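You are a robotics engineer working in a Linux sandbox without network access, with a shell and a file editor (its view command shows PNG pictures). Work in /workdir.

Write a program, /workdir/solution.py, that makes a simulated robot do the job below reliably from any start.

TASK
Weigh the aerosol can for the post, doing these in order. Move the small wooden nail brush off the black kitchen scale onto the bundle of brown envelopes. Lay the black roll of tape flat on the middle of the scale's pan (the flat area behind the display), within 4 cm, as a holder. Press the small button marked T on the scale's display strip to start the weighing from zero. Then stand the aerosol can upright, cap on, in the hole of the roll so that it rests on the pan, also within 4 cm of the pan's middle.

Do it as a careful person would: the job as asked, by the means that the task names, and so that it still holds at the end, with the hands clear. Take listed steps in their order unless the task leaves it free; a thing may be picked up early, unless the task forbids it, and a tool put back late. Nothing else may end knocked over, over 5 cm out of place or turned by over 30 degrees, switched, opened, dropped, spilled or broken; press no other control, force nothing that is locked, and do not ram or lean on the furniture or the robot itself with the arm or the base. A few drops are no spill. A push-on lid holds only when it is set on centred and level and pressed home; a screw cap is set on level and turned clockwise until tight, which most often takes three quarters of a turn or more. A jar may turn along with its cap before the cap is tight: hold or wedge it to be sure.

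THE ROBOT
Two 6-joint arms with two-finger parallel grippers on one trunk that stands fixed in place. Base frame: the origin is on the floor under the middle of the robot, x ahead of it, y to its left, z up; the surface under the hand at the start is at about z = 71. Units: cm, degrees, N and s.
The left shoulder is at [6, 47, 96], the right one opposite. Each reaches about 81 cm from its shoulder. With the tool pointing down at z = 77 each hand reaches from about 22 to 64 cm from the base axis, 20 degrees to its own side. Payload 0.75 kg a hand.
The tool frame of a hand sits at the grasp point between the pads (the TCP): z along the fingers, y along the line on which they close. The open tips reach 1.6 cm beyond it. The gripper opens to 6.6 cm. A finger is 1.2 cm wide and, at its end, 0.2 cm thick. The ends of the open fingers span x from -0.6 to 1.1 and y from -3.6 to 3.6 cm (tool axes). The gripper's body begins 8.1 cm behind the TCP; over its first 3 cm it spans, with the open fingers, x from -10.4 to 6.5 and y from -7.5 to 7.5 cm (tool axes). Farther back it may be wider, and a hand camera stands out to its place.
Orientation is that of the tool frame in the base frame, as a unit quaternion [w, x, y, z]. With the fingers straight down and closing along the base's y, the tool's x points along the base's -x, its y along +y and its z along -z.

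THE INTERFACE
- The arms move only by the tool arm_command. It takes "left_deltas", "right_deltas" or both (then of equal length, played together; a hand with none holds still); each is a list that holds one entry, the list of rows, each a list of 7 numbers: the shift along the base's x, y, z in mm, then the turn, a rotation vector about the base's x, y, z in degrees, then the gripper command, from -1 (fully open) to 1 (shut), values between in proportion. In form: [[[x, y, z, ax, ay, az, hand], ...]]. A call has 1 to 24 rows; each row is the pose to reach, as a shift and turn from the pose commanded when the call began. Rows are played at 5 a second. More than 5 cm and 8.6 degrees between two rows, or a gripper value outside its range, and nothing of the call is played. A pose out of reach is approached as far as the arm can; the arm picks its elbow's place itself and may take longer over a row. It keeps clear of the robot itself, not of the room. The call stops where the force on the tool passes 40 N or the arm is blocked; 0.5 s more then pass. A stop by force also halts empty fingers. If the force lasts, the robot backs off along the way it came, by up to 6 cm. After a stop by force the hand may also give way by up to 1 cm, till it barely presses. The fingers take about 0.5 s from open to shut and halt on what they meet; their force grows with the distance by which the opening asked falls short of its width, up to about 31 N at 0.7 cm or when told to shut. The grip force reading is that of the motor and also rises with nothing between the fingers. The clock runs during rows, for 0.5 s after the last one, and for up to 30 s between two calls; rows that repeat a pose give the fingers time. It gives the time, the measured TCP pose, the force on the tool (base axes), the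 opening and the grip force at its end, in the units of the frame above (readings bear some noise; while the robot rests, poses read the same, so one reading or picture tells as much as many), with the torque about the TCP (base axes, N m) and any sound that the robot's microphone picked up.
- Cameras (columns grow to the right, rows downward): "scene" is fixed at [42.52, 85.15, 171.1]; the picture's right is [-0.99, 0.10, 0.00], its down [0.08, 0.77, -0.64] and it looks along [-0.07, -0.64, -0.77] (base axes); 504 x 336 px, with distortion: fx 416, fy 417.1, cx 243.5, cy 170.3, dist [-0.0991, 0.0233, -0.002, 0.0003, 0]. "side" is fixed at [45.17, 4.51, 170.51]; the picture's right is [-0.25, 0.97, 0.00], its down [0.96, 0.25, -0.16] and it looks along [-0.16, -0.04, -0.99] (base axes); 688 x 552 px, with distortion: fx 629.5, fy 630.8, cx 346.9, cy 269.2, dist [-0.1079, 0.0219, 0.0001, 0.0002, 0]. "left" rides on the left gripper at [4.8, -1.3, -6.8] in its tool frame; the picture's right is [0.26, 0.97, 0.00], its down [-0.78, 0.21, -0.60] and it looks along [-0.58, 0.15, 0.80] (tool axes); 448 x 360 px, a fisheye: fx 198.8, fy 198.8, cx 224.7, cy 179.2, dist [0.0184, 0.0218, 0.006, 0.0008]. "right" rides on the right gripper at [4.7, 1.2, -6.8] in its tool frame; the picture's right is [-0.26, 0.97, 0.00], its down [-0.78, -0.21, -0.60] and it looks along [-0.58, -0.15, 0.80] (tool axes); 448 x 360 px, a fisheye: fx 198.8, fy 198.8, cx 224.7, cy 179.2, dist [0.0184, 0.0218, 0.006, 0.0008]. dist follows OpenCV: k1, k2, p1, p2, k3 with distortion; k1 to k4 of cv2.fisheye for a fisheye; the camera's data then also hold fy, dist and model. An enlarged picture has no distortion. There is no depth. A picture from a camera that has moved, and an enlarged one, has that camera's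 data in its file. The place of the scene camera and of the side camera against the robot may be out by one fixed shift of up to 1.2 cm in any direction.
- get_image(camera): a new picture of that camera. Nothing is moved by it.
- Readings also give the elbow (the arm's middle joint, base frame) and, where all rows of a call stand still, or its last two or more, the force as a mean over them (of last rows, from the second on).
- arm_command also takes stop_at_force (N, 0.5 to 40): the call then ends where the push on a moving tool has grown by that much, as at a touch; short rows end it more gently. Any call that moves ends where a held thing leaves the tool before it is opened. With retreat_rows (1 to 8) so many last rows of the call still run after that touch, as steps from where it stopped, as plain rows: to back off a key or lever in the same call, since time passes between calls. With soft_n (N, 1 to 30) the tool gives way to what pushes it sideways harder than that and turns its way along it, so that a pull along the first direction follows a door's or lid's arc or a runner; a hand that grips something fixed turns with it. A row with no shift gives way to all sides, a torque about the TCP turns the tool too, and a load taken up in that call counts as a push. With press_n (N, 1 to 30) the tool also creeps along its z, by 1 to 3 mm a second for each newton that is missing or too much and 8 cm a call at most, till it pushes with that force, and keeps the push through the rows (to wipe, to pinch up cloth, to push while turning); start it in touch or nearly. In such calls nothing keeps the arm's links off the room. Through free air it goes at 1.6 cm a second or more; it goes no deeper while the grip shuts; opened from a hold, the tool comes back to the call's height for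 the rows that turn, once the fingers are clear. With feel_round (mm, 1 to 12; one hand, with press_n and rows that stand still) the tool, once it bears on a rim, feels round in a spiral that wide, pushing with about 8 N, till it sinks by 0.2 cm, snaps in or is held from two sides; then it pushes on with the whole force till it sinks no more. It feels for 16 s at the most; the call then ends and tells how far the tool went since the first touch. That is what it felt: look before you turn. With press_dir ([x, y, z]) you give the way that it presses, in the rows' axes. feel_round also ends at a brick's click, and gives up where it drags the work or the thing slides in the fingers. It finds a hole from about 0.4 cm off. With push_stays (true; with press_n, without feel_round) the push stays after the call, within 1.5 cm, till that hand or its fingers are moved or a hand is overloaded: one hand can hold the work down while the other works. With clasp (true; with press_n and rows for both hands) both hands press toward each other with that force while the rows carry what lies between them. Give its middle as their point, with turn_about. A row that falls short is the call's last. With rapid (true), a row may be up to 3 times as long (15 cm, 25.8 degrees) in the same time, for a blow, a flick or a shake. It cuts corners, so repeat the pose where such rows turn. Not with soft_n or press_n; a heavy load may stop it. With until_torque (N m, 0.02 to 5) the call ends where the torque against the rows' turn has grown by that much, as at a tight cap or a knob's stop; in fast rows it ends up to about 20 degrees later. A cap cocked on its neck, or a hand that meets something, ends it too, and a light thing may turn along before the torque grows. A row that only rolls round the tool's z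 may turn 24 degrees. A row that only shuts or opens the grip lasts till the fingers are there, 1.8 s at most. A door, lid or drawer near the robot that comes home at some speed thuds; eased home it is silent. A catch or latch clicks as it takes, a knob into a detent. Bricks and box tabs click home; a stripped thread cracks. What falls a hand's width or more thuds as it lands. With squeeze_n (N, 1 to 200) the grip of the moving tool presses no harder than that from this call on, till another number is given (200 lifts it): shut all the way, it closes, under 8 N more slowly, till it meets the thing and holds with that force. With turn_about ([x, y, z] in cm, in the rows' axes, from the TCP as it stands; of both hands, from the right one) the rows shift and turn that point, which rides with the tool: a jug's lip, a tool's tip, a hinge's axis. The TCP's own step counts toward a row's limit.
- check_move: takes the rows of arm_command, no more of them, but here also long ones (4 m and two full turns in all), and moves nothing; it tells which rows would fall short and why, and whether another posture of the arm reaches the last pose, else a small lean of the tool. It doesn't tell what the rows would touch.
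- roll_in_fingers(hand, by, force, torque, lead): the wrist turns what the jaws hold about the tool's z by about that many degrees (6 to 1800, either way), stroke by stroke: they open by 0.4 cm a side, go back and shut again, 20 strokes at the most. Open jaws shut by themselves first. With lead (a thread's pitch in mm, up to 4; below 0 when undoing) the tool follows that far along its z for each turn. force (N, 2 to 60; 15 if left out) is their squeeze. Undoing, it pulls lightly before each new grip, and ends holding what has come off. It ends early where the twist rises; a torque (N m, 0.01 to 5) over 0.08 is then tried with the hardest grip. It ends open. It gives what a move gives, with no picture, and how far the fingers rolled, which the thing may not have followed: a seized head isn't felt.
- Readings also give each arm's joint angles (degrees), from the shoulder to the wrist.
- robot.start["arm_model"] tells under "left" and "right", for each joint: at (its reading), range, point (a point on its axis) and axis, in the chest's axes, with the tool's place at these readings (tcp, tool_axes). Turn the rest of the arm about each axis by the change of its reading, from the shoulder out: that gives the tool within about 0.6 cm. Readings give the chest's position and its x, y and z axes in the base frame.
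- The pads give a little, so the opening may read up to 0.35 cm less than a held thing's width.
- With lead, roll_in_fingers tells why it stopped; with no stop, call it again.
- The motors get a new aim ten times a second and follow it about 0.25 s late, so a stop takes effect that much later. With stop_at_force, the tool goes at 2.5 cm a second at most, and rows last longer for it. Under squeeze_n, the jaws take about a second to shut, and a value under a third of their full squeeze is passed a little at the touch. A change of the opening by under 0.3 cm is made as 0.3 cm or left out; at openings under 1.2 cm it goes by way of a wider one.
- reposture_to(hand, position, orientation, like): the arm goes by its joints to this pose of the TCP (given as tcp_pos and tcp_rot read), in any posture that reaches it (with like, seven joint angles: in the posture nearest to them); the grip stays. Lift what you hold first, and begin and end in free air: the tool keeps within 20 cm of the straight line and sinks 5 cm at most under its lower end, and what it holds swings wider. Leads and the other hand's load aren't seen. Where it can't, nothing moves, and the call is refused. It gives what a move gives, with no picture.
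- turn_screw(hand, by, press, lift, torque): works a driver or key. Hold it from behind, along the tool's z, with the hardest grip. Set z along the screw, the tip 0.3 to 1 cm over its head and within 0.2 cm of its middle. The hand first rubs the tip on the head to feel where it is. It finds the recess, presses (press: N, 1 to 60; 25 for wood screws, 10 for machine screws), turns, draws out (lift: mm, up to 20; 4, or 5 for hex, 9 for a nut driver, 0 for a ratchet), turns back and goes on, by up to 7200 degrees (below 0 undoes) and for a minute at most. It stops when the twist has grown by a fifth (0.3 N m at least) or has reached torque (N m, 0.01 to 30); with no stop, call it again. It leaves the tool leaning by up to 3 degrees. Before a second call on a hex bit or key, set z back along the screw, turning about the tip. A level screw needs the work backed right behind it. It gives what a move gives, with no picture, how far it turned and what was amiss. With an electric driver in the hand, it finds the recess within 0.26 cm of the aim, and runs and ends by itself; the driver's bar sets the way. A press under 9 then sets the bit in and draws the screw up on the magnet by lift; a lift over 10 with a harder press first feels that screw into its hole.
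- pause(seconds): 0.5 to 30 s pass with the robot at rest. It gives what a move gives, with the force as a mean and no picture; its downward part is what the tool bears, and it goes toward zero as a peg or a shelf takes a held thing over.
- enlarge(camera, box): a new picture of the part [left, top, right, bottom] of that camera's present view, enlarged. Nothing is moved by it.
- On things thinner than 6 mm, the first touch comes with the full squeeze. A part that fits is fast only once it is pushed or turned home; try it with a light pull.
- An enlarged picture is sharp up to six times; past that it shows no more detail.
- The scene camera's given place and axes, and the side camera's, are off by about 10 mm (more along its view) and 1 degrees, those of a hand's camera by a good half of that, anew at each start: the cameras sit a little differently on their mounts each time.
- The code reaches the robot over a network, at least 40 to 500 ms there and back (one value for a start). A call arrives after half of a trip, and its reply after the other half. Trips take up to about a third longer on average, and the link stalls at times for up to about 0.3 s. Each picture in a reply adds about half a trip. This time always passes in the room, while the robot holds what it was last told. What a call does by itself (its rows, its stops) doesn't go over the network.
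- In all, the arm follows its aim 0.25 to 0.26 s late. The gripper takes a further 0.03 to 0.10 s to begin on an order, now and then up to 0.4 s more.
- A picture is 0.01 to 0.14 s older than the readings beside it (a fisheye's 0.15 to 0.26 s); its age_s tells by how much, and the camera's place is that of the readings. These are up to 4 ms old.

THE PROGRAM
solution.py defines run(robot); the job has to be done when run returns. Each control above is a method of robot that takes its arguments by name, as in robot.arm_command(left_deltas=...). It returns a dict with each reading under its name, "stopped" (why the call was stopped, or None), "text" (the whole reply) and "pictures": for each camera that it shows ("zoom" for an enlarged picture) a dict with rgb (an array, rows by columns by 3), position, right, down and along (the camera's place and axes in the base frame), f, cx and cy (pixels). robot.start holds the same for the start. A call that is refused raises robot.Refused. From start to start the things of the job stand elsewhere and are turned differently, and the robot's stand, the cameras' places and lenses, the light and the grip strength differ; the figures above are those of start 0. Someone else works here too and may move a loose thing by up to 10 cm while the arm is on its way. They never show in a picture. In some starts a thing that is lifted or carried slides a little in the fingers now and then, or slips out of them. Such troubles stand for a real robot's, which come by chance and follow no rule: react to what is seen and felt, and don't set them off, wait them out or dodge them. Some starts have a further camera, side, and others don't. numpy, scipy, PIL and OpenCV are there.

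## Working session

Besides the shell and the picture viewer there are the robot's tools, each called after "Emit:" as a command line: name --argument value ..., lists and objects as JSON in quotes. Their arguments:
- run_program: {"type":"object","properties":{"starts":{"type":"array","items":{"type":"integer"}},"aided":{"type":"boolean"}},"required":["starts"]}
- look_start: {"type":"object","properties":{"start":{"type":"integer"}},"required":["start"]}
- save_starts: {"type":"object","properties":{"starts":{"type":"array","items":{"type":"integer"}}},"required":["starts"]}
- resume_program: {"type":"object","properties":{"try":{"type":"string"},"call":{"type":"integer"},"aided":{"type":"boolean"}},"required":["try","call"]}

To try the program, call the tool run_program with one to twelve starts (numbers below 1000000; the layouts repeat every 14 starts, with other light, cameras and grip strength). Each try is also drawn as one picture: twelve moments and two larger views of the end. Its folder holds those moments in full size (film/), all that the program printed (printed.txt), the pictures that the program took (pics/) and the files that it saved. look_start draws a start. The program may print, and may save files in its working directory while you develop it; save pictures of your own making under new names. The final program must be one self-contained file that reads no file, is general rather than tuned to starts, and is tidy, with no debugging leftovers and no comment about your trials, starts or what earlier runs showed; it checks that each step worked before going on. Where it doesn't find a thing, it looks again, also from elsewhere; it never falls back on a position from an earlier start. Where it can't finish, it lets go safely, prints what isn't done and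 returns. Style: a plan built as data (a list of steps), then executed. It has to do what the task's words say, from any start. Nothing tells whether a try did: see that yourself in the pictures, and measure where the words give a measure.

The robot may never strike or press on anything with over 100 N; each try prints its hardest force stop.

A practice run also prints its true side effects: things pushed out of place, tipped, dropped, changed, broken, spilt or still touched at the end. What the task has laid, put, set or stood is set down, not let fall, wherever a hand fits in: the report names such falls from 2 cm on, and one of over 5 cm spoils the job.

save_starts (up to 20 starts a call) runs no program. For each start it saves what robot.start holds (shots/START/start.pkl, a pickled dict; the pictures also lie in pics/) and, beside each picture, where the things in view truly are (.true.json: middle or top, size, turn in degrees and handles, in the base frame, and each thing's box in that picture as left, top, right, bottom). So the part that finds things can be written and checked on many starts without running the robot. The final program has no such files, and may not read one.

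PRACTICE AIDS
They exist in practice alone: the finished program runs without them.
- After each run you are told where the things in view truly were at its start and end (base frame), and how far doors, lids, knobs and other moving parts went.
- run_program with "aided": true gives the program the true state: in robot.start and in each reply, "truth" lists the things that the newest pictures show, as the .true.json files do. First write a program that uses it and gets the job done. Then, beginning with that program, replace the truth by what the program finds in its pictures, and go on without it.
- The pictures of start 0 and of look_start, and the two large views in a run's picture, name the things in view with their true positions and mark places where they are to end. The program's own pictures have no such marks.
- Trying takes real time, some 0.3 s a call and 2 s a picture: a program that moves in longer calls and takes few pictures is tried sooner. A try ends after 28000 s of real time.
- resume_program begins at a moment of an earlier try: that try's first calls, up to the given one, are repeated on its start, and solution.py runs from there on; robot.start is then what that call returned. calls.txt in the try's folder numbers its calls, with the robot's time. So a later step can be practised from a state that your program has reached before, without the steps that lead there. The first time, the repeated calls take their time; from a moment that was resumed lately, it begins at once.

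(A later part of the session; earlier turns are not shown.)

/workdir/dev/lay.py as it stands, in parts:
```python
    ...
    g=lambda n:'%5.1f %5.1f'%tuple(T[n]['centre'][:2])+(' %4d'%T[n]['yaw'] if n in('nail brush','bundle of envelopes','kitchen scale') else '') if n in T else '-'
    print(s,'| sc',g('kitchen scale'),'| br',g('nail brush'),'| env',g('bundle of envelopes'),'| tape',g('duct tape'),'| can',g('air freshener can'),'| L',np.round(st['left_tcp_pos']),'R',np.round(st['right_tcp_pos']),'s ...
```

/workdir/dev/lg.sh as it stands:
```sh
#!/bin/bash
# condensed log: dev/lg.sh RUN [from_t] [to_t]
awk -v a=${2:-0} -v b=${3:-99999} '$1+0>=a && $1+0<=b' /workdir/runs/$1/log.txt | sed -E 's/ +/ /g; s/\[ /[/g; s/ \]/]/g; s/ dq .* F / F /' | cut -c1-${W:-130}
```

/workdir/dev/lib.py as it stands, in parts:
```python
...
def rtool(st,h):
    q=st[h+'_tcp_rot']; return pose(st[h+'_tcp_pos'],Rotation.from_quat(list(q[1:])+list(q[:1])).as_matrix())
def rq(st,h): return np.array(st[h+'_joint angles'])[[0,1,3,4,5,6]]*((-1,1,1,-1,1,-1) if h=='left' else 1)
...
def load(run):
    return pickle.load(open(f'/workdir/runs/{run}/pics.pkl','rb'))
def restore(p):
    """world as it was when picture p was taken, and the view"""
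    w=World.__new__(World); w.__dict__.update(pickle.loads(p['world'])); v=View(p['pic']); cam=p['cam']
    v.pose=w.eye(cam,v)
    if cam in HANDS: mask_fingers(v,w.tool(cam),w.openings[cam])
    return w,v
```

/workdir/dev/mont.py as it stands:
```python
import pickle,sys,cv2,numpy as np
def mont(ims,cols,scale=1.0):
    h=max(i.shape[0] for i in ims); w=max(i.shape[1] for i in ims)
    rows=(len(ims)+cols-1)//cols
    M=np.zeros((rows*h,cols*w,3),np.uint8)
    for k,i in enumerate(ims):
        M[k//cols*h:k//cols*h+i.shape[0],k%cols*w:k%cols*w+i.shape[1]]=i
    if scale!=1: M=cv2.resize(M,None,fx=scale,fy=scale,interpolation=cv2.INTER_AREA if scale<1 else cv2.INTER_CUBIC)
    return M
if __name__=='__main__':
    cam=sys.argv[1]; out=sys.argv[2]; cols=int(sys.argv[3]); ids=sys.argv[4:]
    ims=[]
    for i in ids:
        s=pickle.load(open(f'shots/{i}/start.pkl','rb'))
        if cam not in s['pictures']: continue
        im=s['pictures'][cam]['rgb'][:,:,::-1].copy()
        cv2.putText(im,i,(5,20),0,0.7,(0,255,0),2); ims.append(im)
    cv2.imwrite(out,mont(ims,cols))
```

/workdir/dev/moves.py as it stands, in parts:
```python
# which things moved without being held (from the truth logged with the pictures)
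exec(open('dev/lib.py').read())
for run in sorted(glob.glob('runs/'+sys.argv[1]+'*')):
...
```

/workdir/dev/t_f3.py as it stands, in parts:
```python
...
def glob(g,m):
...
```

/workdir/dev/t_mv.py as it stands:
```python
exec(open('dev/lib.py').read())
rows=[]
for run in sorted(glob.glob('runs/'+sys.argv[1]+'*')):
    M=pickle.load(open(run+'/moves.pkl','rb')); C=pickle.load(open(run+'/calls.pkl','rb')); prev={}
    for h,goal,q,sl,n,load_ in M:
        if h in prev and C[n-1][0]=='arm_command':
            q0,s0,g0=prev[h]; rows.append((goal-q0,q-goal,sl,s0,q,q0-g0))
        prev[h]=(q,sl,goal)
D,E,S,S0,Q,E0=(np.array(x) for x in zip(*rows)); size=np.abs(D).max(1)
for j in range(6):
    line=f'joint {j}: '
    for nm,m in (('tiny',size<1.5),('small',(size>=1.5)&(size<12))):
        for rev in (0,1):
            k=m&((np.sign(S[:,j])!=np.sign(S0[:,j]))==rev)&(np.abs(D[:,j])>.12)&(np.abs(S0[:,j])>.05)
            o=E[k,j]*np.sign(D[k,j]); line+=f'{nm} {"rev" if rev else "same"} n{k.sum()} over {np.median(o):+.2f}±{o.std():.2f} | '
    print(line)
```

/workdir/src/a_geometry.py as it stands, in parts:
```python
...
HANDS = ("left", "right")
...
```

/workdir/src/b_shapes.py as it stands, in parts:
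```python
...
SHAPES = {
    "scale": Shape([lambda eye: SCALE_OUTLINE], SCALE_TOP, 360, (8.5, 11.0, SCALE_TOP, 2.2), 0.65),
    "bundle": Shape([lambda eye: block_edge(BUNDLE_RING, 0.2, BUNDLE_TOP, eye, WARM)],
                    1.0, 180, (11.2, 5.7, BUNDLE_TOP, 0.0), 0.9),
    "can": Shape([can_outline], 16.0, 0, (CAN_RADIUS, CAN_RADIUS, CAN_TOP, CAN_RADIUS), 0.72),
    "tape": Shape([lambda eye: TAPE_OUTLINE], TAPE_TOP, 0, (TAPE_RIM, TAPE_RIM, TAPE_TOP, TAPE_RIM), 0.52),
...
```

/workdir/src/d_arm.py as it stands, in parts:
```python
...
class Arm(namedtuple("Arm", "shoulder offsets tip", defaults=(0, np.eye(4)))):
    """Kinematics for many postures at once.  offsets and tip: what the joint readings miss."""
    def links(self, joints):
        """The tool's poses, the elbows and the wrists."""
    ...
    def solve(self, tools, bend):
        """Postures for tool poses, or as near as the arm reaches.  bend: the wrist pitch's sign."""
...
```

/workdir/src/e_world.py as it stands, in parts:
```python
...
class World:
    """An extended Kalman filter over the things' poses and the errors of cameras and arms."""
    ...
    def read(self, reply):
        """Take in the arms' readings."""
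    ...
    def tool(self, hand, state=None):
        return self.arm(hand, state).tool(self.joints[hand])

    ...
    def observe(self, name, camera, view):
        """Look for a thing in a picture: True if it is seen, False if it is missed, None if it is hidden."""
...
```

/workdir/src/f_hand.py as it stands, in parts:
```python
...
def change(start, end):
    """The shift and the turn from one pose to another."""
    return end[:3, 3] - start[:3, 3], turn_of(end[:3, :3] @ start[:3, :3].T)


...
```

```bash
cd /workdir; python3 - <<'E'
exec(open('dev/lib.py').read())
for run in ('009_start2','009_start7'):
    C=pickle.load(open(f'runs/{run}/calls.pkl','rb')); st=pickle.load(open(f'runs/{run}/start.pkl','rb')); w=World(st)
    for h in HANDS:
        E=[];DQ=[]; last=None; a=Arm(w.shoulders[h])
        for n,kw,r in C:
            if n!='arm_command' or h+'_deltas' not in kw: continue
            q=rq(r,h); t=rtool(r,h); E.append(np.concatenate(change(a.tool(q),t))); DQ.append(a.solve(t,np.sign(q[4]))[0]-q)
        print(run,h,np.mean(E,0),np.std(E,0),'dq',np.mean(DQ,0),np.std(DQ,0))
# resting hand: does its reading change?
for n,kw,r in C[30:50]:
    if n=='arm_command': print(list(kw)[0][:5],r['right_joint angles'],r['right_tcp_pos'],r['right_tcp_rot'])
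E
```

```text
009_start2 left [ 0.01 -0.01  0.   -0.04 -0.01  0.04] [0.02 0.01 0.03 0.06 0.06 0.07] dq [-0.02  0.   -0.   -0.03 -0.03 -0.02] [0.04 0.05 0.07 0.12 0.08 0.11]
009_start2 right [ 0.   -0.01  0.01  0.05 -0.03 -0.02] [0.03 0.02 0.04 0.06 0.07 0.06] dq [-0.02 -0.01  0.03  0.   -0.06  0.02] [0.05 0.04 0.06 0.15 0.09 0.15]
009_start7 left [-0.01 -0.02  0.02 -0.02 -0.03  0.05] [0.02 0.02 0.03 0.04 0.05 0.07] dq [-0.04 -0.02 -0.01  0.02 -0.02 -0.1 ] [0.04 0.04 0.07 0.05 0.07 0.08]
009_start7 right [-0.01 -0.    0.01  0.03 -0.03 -0.04] [0.03 0.02 0.04 0.06 0.05 0.07] dq [ 0.   -0.03  0.05 -0.   -0.05  0.05] [0.04 0.05 0.05 0.1  0.07 0.09]
left_ [14.7, -38.1, 0.0, 127.4, 1.4, 74.8, -1.5] [26.83, -41.06, 104.46] [0.137, -0.137, 0.981, 0.028]
left_ [14.7, -38.1, 0.0, 127.4, 1.4, 74.8, -1.5] [26.83, -41.06, 104.46] [0.137, -0.137, 0.981, 0.028]
left_ [14.7, -38.1, 0.0, 127.4, 1.4, 74.8, -1.5] [26.83, -41.06, 104.46] [0.137, -0.137, 0.981, 0.028]
left_ [14.7, -38.1, 0.0, 127.4, 1.4, 74.8, -1.5] [26.83, -41.06, 104.46] [0.137, -0.137, 0.981, 0.028]
left_ [14.7, -38.1, 0.0, 127.4, 1.4, 74.8, -1.5] [26.83, -41.06, 104.46] [0.137, -0.137, 0.981, 0.028]
left_ [14.7, -38.1, 0.0, 127.4, 1.4, 74.8, -1.5] [26.83, -41.06, 104.46] [0.137, -0.137, 0.981, 0.028]
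left_ [14.7, -38.1, 0.0, 127.4, 1.4, 74.8, -1.5] [26.83, -41.06, 104.47] [0.137, -0.137, 0.981, 0.028]
right [26.2, 20.2, 0.0, 114.9, -0.5, 40.8, 4.9] [40.65, -30.03, 80.93] [0.036, -0.187, 0.982, 0.007]
right [25.8, 24.1, 0.0, 114.1, 0.6, 36.5, 5.0] [41.49, -29.67, 78.71] [0.043, -0.176, 0.983, 0.016]
right [25.6, 30.6, 0.0, 113.7, 0.6, 31.2, 6.4] [41.55, -29.84, 74.55] [0.037, -0.162, 0.986, 0.014]
```

```bash
cd /workdir; cat > dev/t_su.py <<'E'
exec(open('dev/lib.py').read())
from multiprocessing import Pool
_w=World.weigh; LOG=[]
def weigh(s,m,src,n):
    r=_w(s,m,src,n); LOG.append(r[2]-(m(r[0])**2).sum()); return r
World.weigh=weigh
def one(run):
    P=pickle.load(open(run+'/pics.pkl','rb')); out=[]
    for i,p in enumerate(P):
        if not p['marks'] or i<8: continue
        w,v=restore(p)
        for n in SHAPES:
            if n not in w.frames: continue
            LOG.clear(); r=w.observe(n,p['cam'],v)
            if LOG: out.append((run[9:],i,p['cam'] in HANDS,n,n in w.holders,LOG[0],len(LOG),r))
    return out
R=sum(Pool(2).map(one,[r for r in sorted(glob.glob('runs/'+sys.argv[1]+'*')) if 'start13' not in r]),[])
pickle.dump(R,open('/tmp/su.pkl','wb'))
for hand in (0,1):
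    for held in (0,1):
        for n in SHAPES:
            s=np.array([r[5] for r in R if r[2]==hand and r[4]==held and r[3]==n])
            if len(s): print('hand' if hand else 'fixed','held' if held else '',n,len(s),np.percentile(s,(50,90,97)).round(1),'>12:',(s>12).sum(),'>30:',(s>30).sum())
print([(r[0],r[1],r[3],int(r[5])) for r in R if r[5]>20])
E
time python3 dev/t_su.py 009
```

```text
fixed  scale 243 [-0.6 -0.1 -0. ] >12: 1 >30: 1
fixed  bundle 229 [-1.8 -0.3 -0.1] >12: 0 >30: 0
fixed  can 197 [-3.7 -0.4 -0.1] >12: 0 >30: 0
fixed  tape 218 [-1.3 -0.3 -0.1] >12: 0 >30: 0
fixed  brush 183 [-9.4 -0.2 -0. ] >12: 3 >30: 3
fixed held can 44 [-5.6 -0.2 -0. ] >12: 0 >30: 0
fixed held tape 20 [-0.1  0.3  0.7] >12: 0 >30: 0
fixed held brush 20 [-0.   1.2  2.6] >12: 0 >30: 0
hand  scale 167 [-1.2  0.3  1.7] >12: 1 >30: 1
hand  bundle 96 [-2.7 -0.2  0.4] >12: 1 >30: 1
hand  can 106 [-6.4  0.3  2. ] >12: 0 >30: 0
hand  tape 124 [-1.6 -0.2  1. ] >12: 0 >30: 0
hand  brush 64 [-7.2 -0.6  0.9] >12: 0 >30: 0
hand held can 101 [-0.9  0.1  0.6] >12: 0 >30: 0
hand held tape 34 [0.  0.3 1.1] >12: 0 >30: 0
hand held brush 41 [0.1 0.6 1.5] >12: 0 >30: 0
[('start10', 19, 'scale', 21511), ('start4', 20, 'brush', 55), ('start7', 29, 'scale', 159), ('start8', 13, 'bundle', 2180), ('start8', 22, 'brush', 875), ('start9', 19, 'brush', 84)]
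real	1m50.914s
user	3m30.113s
sys	0m0.772s
```

```bash
cd /workdir; for r in 3 8; do n=$(grep -n TROUBLE runs/009_start$r/log.txt | head -1 | cut -d: -f1); sed -n "$((n-28)),$((n+1))p" runs/009_start$r/log.txt | grep "left at\|left brush\|TROUBLE" | sed -E 's/ +/ /g; s/\[ /[/g; s/ \]/]/g; s/ sl \[[^]]*\]//' | cut -c1-170; echo; done; n=$(grep -n TROUBLE runs/009_start5/log.txt | head -1 | cut -d: -f1); sed -n "$((n-22)),$((n+40))p" runs/009_start5/log.txt | grep "left at\| brush\|TROUBLE\|==\|grip" | sed -E 's/ +/ /g; s/\[ /[/g; s/ \]/]/g; s/ dq .*//' | cut -c1-130; grep "====" runs/009_start7/log.txt runs/009_start3/log.txt | cut -c6-
```

```text
 41.4 #27 left at [46.39 5.43 79.36] miss [0.24 -0.2 0.14] dq [0.1 0.3 -0.9 -0.1 0.2 0.1] q [-52 52 59 23 64 -80] F [-2.7, 4.2, -7.6] op 6.6
 41.4 p11 left brush True 1.07/1.00 [47.44 6.16 72.89] err [0.14 -0.55 0.09] tilt 0/0
 43.8 #29 left at [45.88 6.04 78.93] miss [-0.26 0.31 -0.31] dq [-0. -0.2 1. 0. -0.2 -0.] q [-52 51 62 23 63 -80] F [17.1, -24.4, -5.5] op 6.6
 45.6 #30 left at [46.27 5.48 79.6] miss [0.13 -0.24 0.35] dq [-0. -0.2 -0.3 -0.1 -0.2 0.1] q [-52 51 61 23 63 -80] F [-14.0, 16.5, -0.3] op 6.6
 47.7 #31 left at [47.48 6.18 75.99] miss [0.04 0.03 0.51] dq [0.1 -0.9 0.9 0.1 -0.5 0.] q [-51 56 60 23 60 -80] F [-12.3, 13.4, 4.5] op 6.6
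 49.5 #32 left at [47.48 6.11 75.38] miss [0.04 -0.04 -0.1] dq [-0. 0.4 -0.5 0.1 0.3 -0.] q [-51 57 58 23 61 -80] F [-15.8, 21.3, 3.4] op 6.6
 49.5 p12 left brush True 1.09/0.59 [47.43 6.22 72.88] err [0.13 -0.48 0.08] tilt 0/0
 53.5 #35 left at [47.15 6.41 77.24] miss [-0.27 0.31 -0.81] dq [0. 0.8 -0.1 -0.2 0.5 -0.1] q [-51 55 58 23 64 -79] F [14.8, -18.5, -7.8] op 3.5
 53.5 p13 left brush True 1.06/0.59 [47.19 6.41 74.62] err [0.2 -0.46 0.12] tilt 2/2
 59.9 #39 left at [59.74 29.45 77.57] miss [-0.45 -0.2 -0.27] dq [0.2 -0.1 0.4 -2.5 0.1 1.5] q [-21 45 77 13 44 -39] F [8.2, -4.2, 0.5] op 3.5
 59.9 p16 left brush True 0.93/0.65 [59.76 29.24 75.2] err [0.29 -0.52 0.3] tilt 2/3
 62.4 #41 left at [60.48 29.31 77.24] miss [0.48 -0.26 1.13] dq [-0.1 -0.8 -0.7 -0. 0.4 0.2] q [-21 46 76 16 42 -41] F [-16.4, 7.9, 5.4] op 3.5
 62.4 TROUBLE something is in the way of the brush

 35.1 #27 left at [42.98 2.54 78.68] miss [-0.2 0.28 -0.49] dq [0. 0.2 0.4 0. 0. -0.] q [-54 46 72 15 44 -48] F [13.5, -20.1, -5.9] op 6.6
 35.1 p11 left brush True 1.10/1.00 [44.48 1.8 72.85] err [-0.82 0.6 0.05] tilt 0/0
 37.2 #29 left at [43.41 1.99 79.71] miss [0.22 -0.25 0.51] dq [0.2 -0.4 -0.3 -0.7 -0.3 1.1] q [-54 46 70 15 44 -48] F [-13.7, 18.6, 2.5] op 6.6
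 39.2 #30 left at [44.33 1.97 75.22] miss [-0.13 0.19 -0.21] dq [-0. -0.1 0.6 0.3 -0.2 -0.4] q [-53 53 67 16 43 -50] F [-13.3, 16.6, 5.9] op 6.6
 39.2 p12 left brush True 1.06/0.74 [44.55 1.76 72.84] err [-0.75 0.56 0.04] tilt 0/0
 42.8 #33 left at [44.13 2.33 76.99] miss [-0.27 0.35 -0.92] dq [0. 0.7 0.4 -0. -0.1 -0.1] q [-53 51 67 16 45 -49] F [11.2, -14.7, -9.6] op 3.5
 42.8 p13 left brush True 1.01/0.65 [44.32 2.06 74.35] err [-0.79 0.34 -0.05] tilt 1/1
 47.8 #37 left at [56.46 19.77 77.8] miss [-0.23 -0.32 -0.04] dq [-0.2 0. -0.1 -0.8 0.2 0.5] q [-31 46 76 12 39 -33] F [12.4, -8.4, -6.7] op 3.5
 47.8 p16 left brush True 0.68/0.65 [57.56 20.23 75.38] err [0.04 0.69 -0.02] tilt 1/1
 50.0 #39 left at [57.88 19.75 76.99] miss [0.24 -0.18 0.93] dq [-0.1 -0.9 0.1 0.1 -0.1 -0.2] q [-30 48 74 10 38 -32] F [-16.0, 8.7, 4.5] op 3.5
 50.0 TROUBLE something is in the way of the brush

 19.0 p9 side brush True 0.89/1.00 [39.54 -6.49 72.91] err [0.85 0.11 0.11] tilt 0/0
 19.0 #20 left grip 6.6 6.61 None
 27.1 #21 left at [36.85 -2.97 80.18] miss [-0.24 0.7 -1.83]
 27.1 p10 left brush True 1.03/1.00 [38.56 -6.11 72.94] err [-0.14 0.49 0.14] tilt 0/0
 29.6 #23 left at [36.49 -3.53 82.02] miss [0.36 -0.27 -0.01]
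 31.6 #24 left at [37.26 -4.66 79.45] miss [-0.01 -0.07 0.44]
 31.6 p11 left brush True 1.07/1.00 [38.47 -6.06 72.95] err [-0.23 0.54 0.15] tilt 0/0
 34.0 #26 left at [38.36 -5.94 75.46] miss [-0.11 0.12 -0.09]
 34.0 p12 left brush True 1.09/0.50 [38.47 -6.09 72.93] err [-0.23 0.51 0.13] tilt 0/0
 34.0 put brush [38.47 -6.09 72.93] left
 36.2 #28 left grip 0 3.51 33.0
 38.7 TROUBLE the left hand was stopped in row 7 (left hand): the held thing left the tool; the commanded pose is now the measured
 38.7 == recover
 41.3 == release left
 41.3 put brush [38.45 -5.83 72.8] 
 42.7 #31 left grip 6.6 6.58 0.1
 45.3 #32 left at [35.94 -2.9 83.96] miss [0.02 -0.01 -0.36]
 45.3 == find brush
 45.3 p13 scene brush True 0.87/1.00 [38.15 -6.01 72.81] err [-0.35 0.39 0.01] tilt 0/0
 45.3 ==== move brush
 45.3 == pick brush
 45.3 == close_in brush
 45.3 == survey
 45.3 p14 scene brush True 0.85/1.00 [38.12 -6. 72.82] err [-0.37 0.4 0.02] tilt 0/0
 45.3 p15 side brush True 1.04/0.78 [38.33 -5.94 72.87] err [-0.17 0.46 0.07] tilt 0/0
 45.3 #35 left grip 6.6 6.58 None
 49.0 #36 left at [35.86 -3.01 82.12] miss [0. 0.11 0.15]
 49.0 p16 left brush True 1.03/1.00 [38.27 -5.91 72.88] err [-0.23 0.49 0.08] tilt 0/0
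 51.6 #38 left at [37.03 -4.51 79.06] miss [0.1 -0.11 0.11]
 51.6 p17 left brush True 1.07/1.00 [38.28 -5.91 72.89] err [-0.22 0.5 0.09] tilt 0/0
 54.1 #40 left at [38.17 -5.82 75.47] miss [-0.09 0.09 -0.02]
 54.1 p18 left brush True 1.10/0.50 [38.3 -5.91 72.88] err [-0.2 0.5 0.08] tilt 0/0
 54.1 put brush [38.3 -5.91 72.88] left
 56.0 #42 left grip 0 3.51 32.6
 58.0 #43 left at [38.12 -5.45 77.36] miss [-0.23 0.38 -0.8]
009_start7/log.txt:   0.0 ==== prepare
009_start7/log.txt:  23.8 ==== move brush
009_start7/log.txt:  68.7 ==== move tape
009_start7/log.txt: 115.6 ==== tare
009_start7/log.txt: 147.8 ==== move can
009_start7/log.txt: 235.8 ==== withdraw
009_start3/log.txt:   0.0 ==== prepare
009_start3/log.txt:  21.7 ==== move brush
009_start3/log.txt:  67.1 ==== move brush
009_start3/log.txt:  83.2 ==== move tape
009_start3/log.txt: 138.3 ==== tare
009_start3/log.txt: 161.2 ==== move can
009_start3/log.txt: 223.9 ==== move brush
009_start3/log.txt: 266.9 ==== withdraw
```

```bash
cd /workdir; W=120 dev/lg.sh 009_start3 205 232 | grep "brush\|bundle\|==" | head -24; echo; W=100 dev/lg.sh 009_start7 148 236 | grep " at \|==\|flip" | sed 's/ F .*//'; cat >> dev/t_mv.py <<'E'
rows=[]
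for run in sorted(glob.glob('runs/'+sys.argv[1]+'*')):
    M=pickle.load(open(run+'/moves.pkl','rb')); C=pickle.load(open(run+'/calls.pkl','rb')); prev={}; L=[]
    for h,goal,q,sl,n,load_ in M:
        if h in prev and C[n-1][0]=='arm_command':
            q0,s0=prev[h]; d=goal-q0
            if np.abs(d).max()<14 and abs(d[1])>.15 and sl[1]*s0[1]<0:
                t=Arm(np.zeros(3)).links(q); L.append(((q-goal)[1]*np.sign(d[1]),np.sign(d[1]),np.hypot(*t[2][0,:2]),abs(d[1]),h=='left',np.sign(d[2])*np.sign(d[1]),sl[2]*s0[2]<0))
        prev[h]=(q,sl)
    L=np.array(L); rows.append(L); print(run[9:],L[L[:,4]==1,0].mean().round(2),L[L[:,4]==0,0].mean().round(2),end='; ')
L=np.vstack(rows); A=np.c_[np.ones(len(L)),L[:,1],(L[:,2]-48)/10,np.minimum(L[:,3],2),L[:,5],L[:,6]]; c=np.linalg.lstsq(A,L[:,0],rcond=None)[0]; print('\n1,dir,reach,size,elbowdir,elbowrev',c,L[:,0].std(),(L[:,0]-A@c).std())
E
python3 dev/t_mv.py 009 | tail -2
```

```text
 208.7 p57 left bundle True 0.81/0.76 [60.19 29.68 70.93] err [0.09 -0.41 -0.07] tilt 1/0
 208.7 p57 left brush True 0.69/1.00 [60.49 29.29 72.65] err [0.56 -0.45 0.22] tilt 12/0
 212.1 p59 left bundle True 0.83/0.74 [60.19 29.67 70.93] err [0.09 -0.42 -0.07] tilt 1/0
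 212.1 p59 left brush True 0.66/1.00 [60.51 29.35 72.67] err [0.58 -0.42 0.23] tilt 11/0
 215.6 p61 left bundle True 0.87/0.74 [60.23 29.66 70.93] err [0.12 -0.43 -0.07] tilt 1/0
 215.6 p61 left brush True 0.66/1.00 [60.52 29.42 72.61] err [0.58 -0.37 0.18] tilt 11/0
 219.3 == release right
 223.9 p63 scene bundle True 0.91/0.64 [60.26 29.65 70.93] err [0.15 -0.44 -0.07] tilt 1/0
 223.9 p63 scene brush True 0.89/0.80 [60.47 29.3 72.63] err [0.53 -0.45 0.2] tilt 12/0
 223.9 p65 left bundle True 0.88/0.74 [60.27 29.67 70.94] err [0.17 -0.43 -0.07] tilt 1/0
 223.9 p65 left brush True 0.64/1.00 [60.47 29.36 72.63] err [0.54 -0.4 0.2] tilt 11/0
 223.9 ==== move brush
 223.9 == pick brush
 223.9 == close_in brush
 223.9 == survey
 223.9 p66 scene bundle True 0.95/1.00 [60.26 29.67 70.94] err [0.16 -0.43 -0.06] tilt 1/0
 223.9 p66 scene brush True 0.68/1.00 [60.46 29.35 72.63] err [0.53 -0.41 0.2] tilt 11/0
 223.9 p67 side bundle True 1.01/1.00 [60.26 29.66 70.94] err [0.16 -0.43 -0.06] tilt 1/0
 223.9 p67 side brush True 0.70/1.00 [60.41 29.33 72.64] err [0.48 -0.41 0.21] tilt 12/0

 156.0 #88 right at [27.07 -40.75 105.11] miss [0.1 0.22 1.09]
 159.1 flip right [15. -36.9 126.7 0.4 -24.2 1.9]
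 163.9 #90 right at [52.08 -29. 84.18] miss [-0.36 -0.16 -0.85]
 167.0 #92 right at [56.04 -27.38 83.62] miss [-0.04 -0.01 -0.31]
 169.8 #94 right at [58.58 -26.38 83.27] miss [0.14 0.01 0.08]
 172.7 #96 right at [60.83 -25.51 82.41] miss [-0.12 -0.12 -0.05]
 177.7 #99 right at [60.5 -25.61 83.36] miss [-0.38 -0.11 -1.48]
 177.7 == survey
 177.7 == set_down right
 185.0 #103 right at [44.9 -4.75 92.01] miss [0.39 0.01 0.31]
 185.0 == view_from left
 189.2 #104 left at [41.72 9.33 93.26] miss [0.32 0.04 -1.1]
 195.2 #109 right at [44.46 -4.74 90.48] miss [-0.04 -0.05 0.28]
 198.9 #112 right at [44.59 -4.55 88.18] miss [0.11 0.14 0.35]
 200.8 #113 right at [44.22 -4.93 87.55] miss [-0.27 -0.24 -0.26]
 202.8 #114 right at [44.71 -4.46 88.07] miss [0.22 0.23 0.26]
 204.7 #115 right at [44.35 -4.98 87.35] miss [-0.14 -0.29 -0.46]
 206.6 #116 right at [44.55 -4.33 88.08] miss [0.06 0.36 0.27]
 211.0 #119 right at [44.37 -5.1 85.36] miss [-0.13 -0.38 -0.11]
 212.9 #120 right at [44.68 -4.36 85.87] miss [0.18 0.36 0.4]
 214.8 #121 right at [44.36 -5.06 84.98] miss [-0.14 -0.35 -0.48]
 216.9 #122 right at [44.65 -4.15 85.92] miss [0.15 0.57 0.46]
 218.9 #123 right at [44.51 -5.11 85.08] miss [0.01 -0.4 -0.38]
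 222.5 #126 right at [44.66 -4.47 85.81] miss [0.17 0.23 0.36]
 224.7 #127 right at [44.21 -5.12 85.1] miss [-0.28 -0.42 -0.34]
 226.6 #128 right at [44.63 -4.43 85.7] miss [0.14 0.27 0.26]
 231.0 #131 right at [44.41 -4.82 84.27] miss [-0.1 -0.1 0.31]
 231.0 == release right
 235.8 #133 right at [38.51 -11.46 87.33] miss [0.18 0.21 0.47]
 235.8 ==== withdraw
start10 -0.7 -0.7; start11 -0.55 -0.43; start12 -0.65 -0.69; start13 -0.65 -0.5; start2 -0.6 -0.65; start3 -0.84 -0.35; start4 -0.68 -0.62; start5 -0.45 -0.52; start6 -0.64 -0.61; start7 -1.17 -0.47; start8 -0.72 -0.31; start9 -0.69 -0.6; 
1,dir,reach,size,elbowdir,elbowrev [-0.14  0.07 -0.34 -0.26 -0.06 -0.03] 0.3952010132352073 0.3009092820367608
```

```bash
cd /workdir; grep -n "put brush" runs/009_start3/log.txt | cut -c1-80; grep " brush " runs/009_start3/log.txt | awk '$1>60 && $1<209' | sed -E 's/ +/ /g; s/\[[^]]*\] err/err/' | cut -c1-80 | awk 'NR%1==0' | head -40
```

```text
26:  21.7    put brush [46.8   6.92 72.8 ] 
59:  49.5    put brush [47.43  6.22 72.88] left
103:  78.0    put brush [59.99 29.46 72.4 ] 
258: 203.5    put brush [59.81 30.07 72.4 ] 
259: 203.5    put brush [59.81 30.07 70.98] 
328: 237.1    put brush [60.45 29.76 72.4 ] 
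351: 247.1    put brush [60.1  29.8  72.37] left
375: 262.0    put brush [60.59 29.47 72.4 ] 
 67.1 p17 scene brush True 1.01/0.46 err [ 0.31 -0.5 0.42] tilt 1/1
 70.5 p19 left brush True 0.87/0.65 err [ 0.35 -0.47 0.33] tilt 1/2
 75.0 p20 left brush True 0.99/0.65 err [ 0.29 -0.49 0.31] tilt 1/1
 78.0 put brush [59.99 29.46 72.4 ] 
 83.2 p21 left brush True 0.74/1.00 err [ 0.4 -0.43 -0.05] tilt 0/0
 83.2 p22 scene brush True 0.63/0.83 err [ 0.34 -0.35 -0.01] tilt 0/0
 83.2 p23 side brush True 0.74/0.26 err [ 0.35 -0.4 -0.01] tilt 0/0
 109.1 p28 scene brush True 0.55/1.00 err [ 0.16 -0.21 0.01] tilt 0/0
 109.1 p29 side brush True 0.69/1.00 err [ 0.12 -0.26 0.01] tilt 0/0
 138.3 p33 scene brush True 0.54/1.00 err [ 0.16 -0.28 0.02] tilt 0/0
 138.3 p34 side brush True 0.70/1.00 err [ 0.15 -0.31 0.02] tilt 0/0
 161.2 p40 scene brush True 0.57/1.00 err [ 0.14 -0.31 0.03] tilt 0/0
 161.2 p41 side brush True 0.69/1.00 err [ 0.12 -0.34 0.03] tilt 0/0
 176.6 p43 scene brush True 0.57/1.00 err [ 0.16 -0.32 0.04] tilt 0/0
 176.6 p44 side brush True 0.83/1.00 err [ 0.19 -0.37 0.05] tilt 0/0
 192.3 p50 scene brush True 0.53/1.00 err [ 0.22 -0.36 0.06] tilt 0/0
 192.3 p51 side brush True 0.84/1.00 err [ 0.24 -0.4 0.07] tilt 0/0
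 203.5 put brush [59.81 30.07 72.4 ] 
 203.5 put brush [59.81 30.07 70.98] 
 203.5 p53 scene brush True 0.89/0.83 err [ 0.07 0.22 -1.35] tilt 11/0
 203.5 p55 left brush True 0.66/1.00 err [ 0.54 -0.5 0.17] tilt 12/0
 208.7 p57 left brush True 0.69/1.00 err [ 0.56 -0.45 0.22] tilt 12/0
```

```bash
cd /workdir && cat mk.sh && wc -l src/*.py dev/*.py && cat src/a_geometry.py src/b_shapes.py
```

```text
#!/bin/bash
# ./mk.sh dev -> with logging wrapper ; ./mk.sh -> final
cd /workdir
cat src/*.py | sed -e :a -e '/^\n*$/{$d;N;ba' -e '}' > solution.py
if [ "$1" = dev ]; then printf '\n\n' >> solution.py; cat dev/wrap.py $2 >> solution.py; fi
python3 -m py_compile solution.py && wc -l solution.py
    88 src/a_geometry.py
   141 src/b_shapes.py
   190 src/c_vision.py
   128 src/d_arm.py
   231 src/e_world.py
   182 src/f_hand.py
   424 src/g_job.py
    47 dev/base0.py
    23 dev/e1.py
    38 dev/e2.py
    40 dev/e3.py
    40 dev/fake.py
     8 dev/lay.py
    21 dev/lib.py
     8 dev/ml.py
    18 dev/mont.py
    12 dev/moves.py
    13 dev/ov.py
    20 dev/p1.py
    12 dev/plot.py
    19 dev/rect.py
    22 dev/rect2.py
    18 dev/show.py
    10 dev/summ.py
    18 dev/t_a.py
    18 dev/t_b.py
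    28 dev/t_err.py
    26 dev/t_err2.py
    22 dev/t_err3.py
    15 dev/t_f.py
    28 dev/t_f2.py
    66 dev/t_f3.py
    27 dev/t_fr.py
    27 dev/t_mv.py
    12 dev/t_p1.py
    23 dev/t_p2.py
    11 dev/t_p3.py
     8 dev/t_pl.py
    24 dev/t_su.py
    21 dev/t_w.py
     9 dev/t_w2.py
    76 dev/wrap.py
  2212 total
"""Weigh the aerosol can: clear the scale, lay the tape roll on it, tare, stand the can in the roll.

The things are found by fitting edge models of them to the pictures.  One filter holds their
places together with the errors of the cameras and of the arms, so that every move is aimed
at what was last seen.  Units: cm, degrees, N; poses are 4 x 4 matrices in the base frame.
"""
import math
from collections import namedtuple

import cv2
import numpy as np
from scipy.spatial.transform import Rotation

TABLE = 71.0
UP = np.array([0.0, 0.0, 1.0])
HANDS = ("left", "right")


# ---------------------------------------------------------------- geometry

def unit(v):
    v = np.asarray(v, float)
    return v / (np.linalg.norm(v, axis=-1, keepdims=True) + 1e-12)


def turn(vector):
    """The rotation matrix of a rotation vector in degrees."""
    return cv2.Rodrigues(np.radians(np.asarray(vector, float)))[0]


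def turn_of(matrix):
    return Rotation.from_matrix(matrix).as_rotvec(degrees=True)


def pose(place=(0, 0, 0), axes=np.eye(3)):
    result = np.eye(4)
    result[:3, :3], result[:3, 3] = axes, place
    return result


def flat_pose(x, y, z, yaw):
    return pose((x, y, z), turn(UP * yaw))


def moved(frame, shift=(0, 0, 0), twist=(0, 0, 0)):
    """The frame shifted, and turned about its own origin, along the base's axes."""
    return pose(frame[:3, 3] + shift, turn(twist) @ frame[:3, :3])


def small(error):
    """The pose of a shift and a rotation vector."""
    return pose(error[:3], turn(error[3:]))


def inverse(frame):
    return pose(-frame[:3, 3] @ frame[:3, :3], frame[:3, :3].T)


def to_base(frame, points):
    return np.asarray(points, float) @ frame[:3, :3].T + frame[:3, 3]


def to_local(frame, points):
    return (np.asarray(points, float) - frame[:3, 3]) @ frame[:3, :3]


def bearing(vector):
    return math.degrees(math.atan2(vector[1], vector[0]))


def level(angle):
    """The horizontal unit vector with this bearing."""
    return np.array([math.cos(math.radians(angle)), math.sin(math.radians(angle)), 0.0])


def between(a, b):
    return math.degrees(math.acos(np.clip(unit(a) @ unit(b), -1, 1)))


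def apart(a, b):
    """The horizontal distance of two points."""
    return math.hypot(a[0] - b[0], a[1] - b[1])


def wrap(angle, period=360):
    return (angle + period / 2) % period - period / 2


# ---------------------------------------------------------------- what the things look like
# A thing's frame sits in the middle of its foot.  An outline is a set of points on edges, each
# with the edge's direction, the way out of the surface that it bounds, and the picture channel
# that drops along that way (SHADE: the brightness steps either way).

BRIGHT, WARM, YELLOW, BLUE, WOOD, SHADE = range(6)
Outline = namedtuple("Outline", "points along out channel weight")

SCALE_TOP, PAN, BUTTON, DISPLAY = 1.8, (0.0, 1.8, 1.8), (5.5, -8.5, 2.1), (0.0, -8.48, 1.8)
BRUSH_TOP, BRUSH_WIDTH = 3.4, 3.6
BUNDLE_TOP = 1.4
TAPE_TOP, TAPE_HOLE, TAPE_CORE, TAPE_RIM = 4.8, 3.8, 4.1, 5.75
CAN_RADIUS, CAN_TOP, CAP_FOOT = 2.85, 21.6, 16.5


def border(half_x, half_y, corner, pitch):
    """Points round a rounded rectangle, and the outward normals there."""
    points, normals = [], []
    for k in range(4):
        out, side = level(90 * k), level(90 * k + 90)
        reach, span = (half_x, half_y - corner) if k % 2 == 0 else (half_y, half_x - corner)
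        count = math.ceil(2 * span / pitch)
        for i in range(count):
            points.append(out * reach + side * span * ((2 * i + 1) / count - 1))
            normals.append(out)
        count = round(corner * math.pi / 2 / pitch)
        for i in range(count):
            normals.append(level(90 * (k + (i + 0.5) / count)))
            points.append(out * (reach - corner) + side * span + normals[-1] * corner)
    return np.array(points), np.array(normals)


def circle(radius, count):
    return border(radius, radius, radius, 2 * math.pi * radius / count)


def edge(points, along, out, channel, weight=1.0):
    count = len(points)
    return Outline(points, np.broadcast_to(along, points.shape), np.broadcast_to(out, points.shape),
                   np.full(count, channel), np.full(count, weight))


def join(*parts):
    return Outline(*(np.concatenate(field) for field in zip(*parts)))


def select(outline, keep):
    return Outline(*(field[keep] for field in outline))


def flat_edge(ring, middle, channel, weight=1.0, sense=1):
    points, normals = ring
    return edge(points + middle, np.cross(UP, normals), sense * normals, channel, weight)


def block_edge(ring, low, high, eye, channel):
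    """The silhouette of a block: its foot on the sides that face the eye, else its top."""
    points, normals = ring
    facing = ((eye - points) * normals).sum(1) > 0
    return flat_edge(ring, np.where(facing, low, high)[:, None] * UP, channel)


def band_edge(radius, height, eye, near, out, channel, weight=1.0):
    """The near or the far half of a circle round an upright cylinder."""
    points, normals = circle(radius, 28)
    facing = (unit((eye - points) * (1, 1, 0)) * normals).sum(1)
    part = edge(points + UP * height, np.cross(UP, normals), out(normals), channel, weight)
    return select(part, facing > 0.3 if near else facing < -0.1)


def flank_edge(radius, low, high, count, eye, channel, weight=1.0):
    """The two straight silhouettes of an upright cylinder."""
    swing = math.degrees(math.acos(radius / max(apart(eye, (0, 0)), radius)))
    heights = np.linspace(low, high, count)[:, None] * UP
    normals = (level(bearing(eye) + swing), level(bearing(eye) - swing))
    return join(*(edge(heights + radius * normal, UP, normal, channel, weight) for normal in normals))


SCALE_OUTLINE = join(
    flat_edge(border(8.5, 11.0, 2.2, 1.5), UP * 1.7, SHADE, 0.5),
    flat_edge(border(3.0, 1.2, 0.0, 0.6), DISPLAY, BRIGHT),
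    flat_edge(border(2.05, 0.3, 0.0, 0.7), (0.0, 9.1, SCALE_TOP), BRIGHT, 0.7),
    flat_edge(circle(0.3, 4), BUTTON, BRIGHT, 0.7))
TAPE_OUTLINE = join(
    flat_edge(circle(TAPE_CORE, 36), UP * TAPE_TOP, WARM),
    flat_edge(circle(TAPE_HOLE, 36), UP * TAPE_TOP, WARM, 0.7, -1),
    flat_edge(circle(TAPE_RIM, 36), UP * TAPE_TOP, SHADE, 0.5))
BRUSH_RING = border(4.7, 1.77, 1.3, 0.55)
BUNDLE_RING = border(11.1, 5.6, 0.0, 1.2)


def can_outline(eye):
    return join(
        flank_edge(2.8, CAP_FOOT + 0.3, 20.6, 7, eye, YELLOW),
        flank_edge(CAN_RADIUS, 5.5, 15.0, 14, eye, SHADE),
        flank_edge(CAN_RADIUS, 0.8, 3.5, 4, eye, BLUE, 0.5),
        band_edge(2.6, CAN_TOP - 0.1, eye, eye[2] < CAN_TOP, lambda n: UP, YELLOW),
        band_edge(CAN_RADIUS, CAP_FOOT, eye, True, lambda n: -UP, YELLOW),
        band_edge(CAN_RADIUS, CAP_FOOT - 0.95, eye, True, lambda n: UP, BRIGHT),
        band_edge(CAN_RADIUS, 0.45, eye, True, lambda n: -UP, BLUE, 0.5))


def brush_outline(channel):
    return lambda eye: block_edge(BRUSH_RING, 1.6, BRUSH_TOP - 0.25, eye, channel)


# outlines: for an eye in the thing's frame; level: where most of them lie;
# period: the turn after which it looks the same (0: any);
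# body: half its length, half its width, its height and the radius of its corners;
# plain: the share of its outline that a good picture shows.
Shape = namedtuple("Shape", "outlines level period body plain")
SHAPES = {
    "scale": Shape([lambda eye: SCALE_OUTLINE], SCALE_TOP, 360, (8.5, 11.0, SCALE_TOP, 2.2), 0.65),
    "bundle": Shape([lambda eye: block_edge(BUNDLE_RING, 0.2, BUNDLE_TOP, eye, WARM)],
                    1.0, 180, (11.2, 5.7, BUNDLE_TOP, 0.0), 0.9),
    "can": Shape([can_outline], 16.0, 0, (CAN_RADIUS, CAN_RADIUS, CAN_TOP, CAN_RADIUS), 0.72),
    "tape": Shape([lambda eye: TAPE_OUTLINE], TAPE_TOP, 0, (TAPE_RIM, TAPE_RIM, TAPE_TOP, TAPE_RIM), 0.52),
    "brush": Shape([brush_outline(WARM), brush_outline(WOOD)], 2.6, 180, (4.75, BRUSH_WIDTH / 2, BRUSH_TOP, 1.3), 0.85),
}


def beside(points, frame, body):
    """How far points lie outside a body's footprint (inside: below zero)."""
    half_x, half_y, _, corner = body
    x, y = np.moveaxis(np.abs(to_local(frame, points)[..., :2]) - (half_x, half_y) + corner, -1, 0)
    return np.hypot(np.maximum(x, 0), np.maximum(y, 0)) + np.minimum(np.maximum(x, y), 0) - corner


def outside(points, frame, body):
    """How far points lie outside a body (inside: below zero)."""
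    side, over = beside(points, frame, body), np.abs(to_local(frame, points)[..., 2] - body[2] / 2) - body[2] / 2
    return np.hypot(np.maximum(side, 0), np.maximum(over, 0)) + np.minimum(np.maximum(side, over), 0)


BALLS = {       # x, y, z and radius of balls that fill the things to be carried
    "brush": np.array([(x, 0, 1.7, 1.8) for x in np.linspace(-3.2, 3.2, 4)]),
    "tape": np.array([(*level(angle)[:2] * 4.0, 2.2, 2.3) for angle in range(0, 360, 36)]),
    "can": np.array([(0, 0, z, 3.0) for z in np.linspace(2.7, 18.8, 8)]),
}
```

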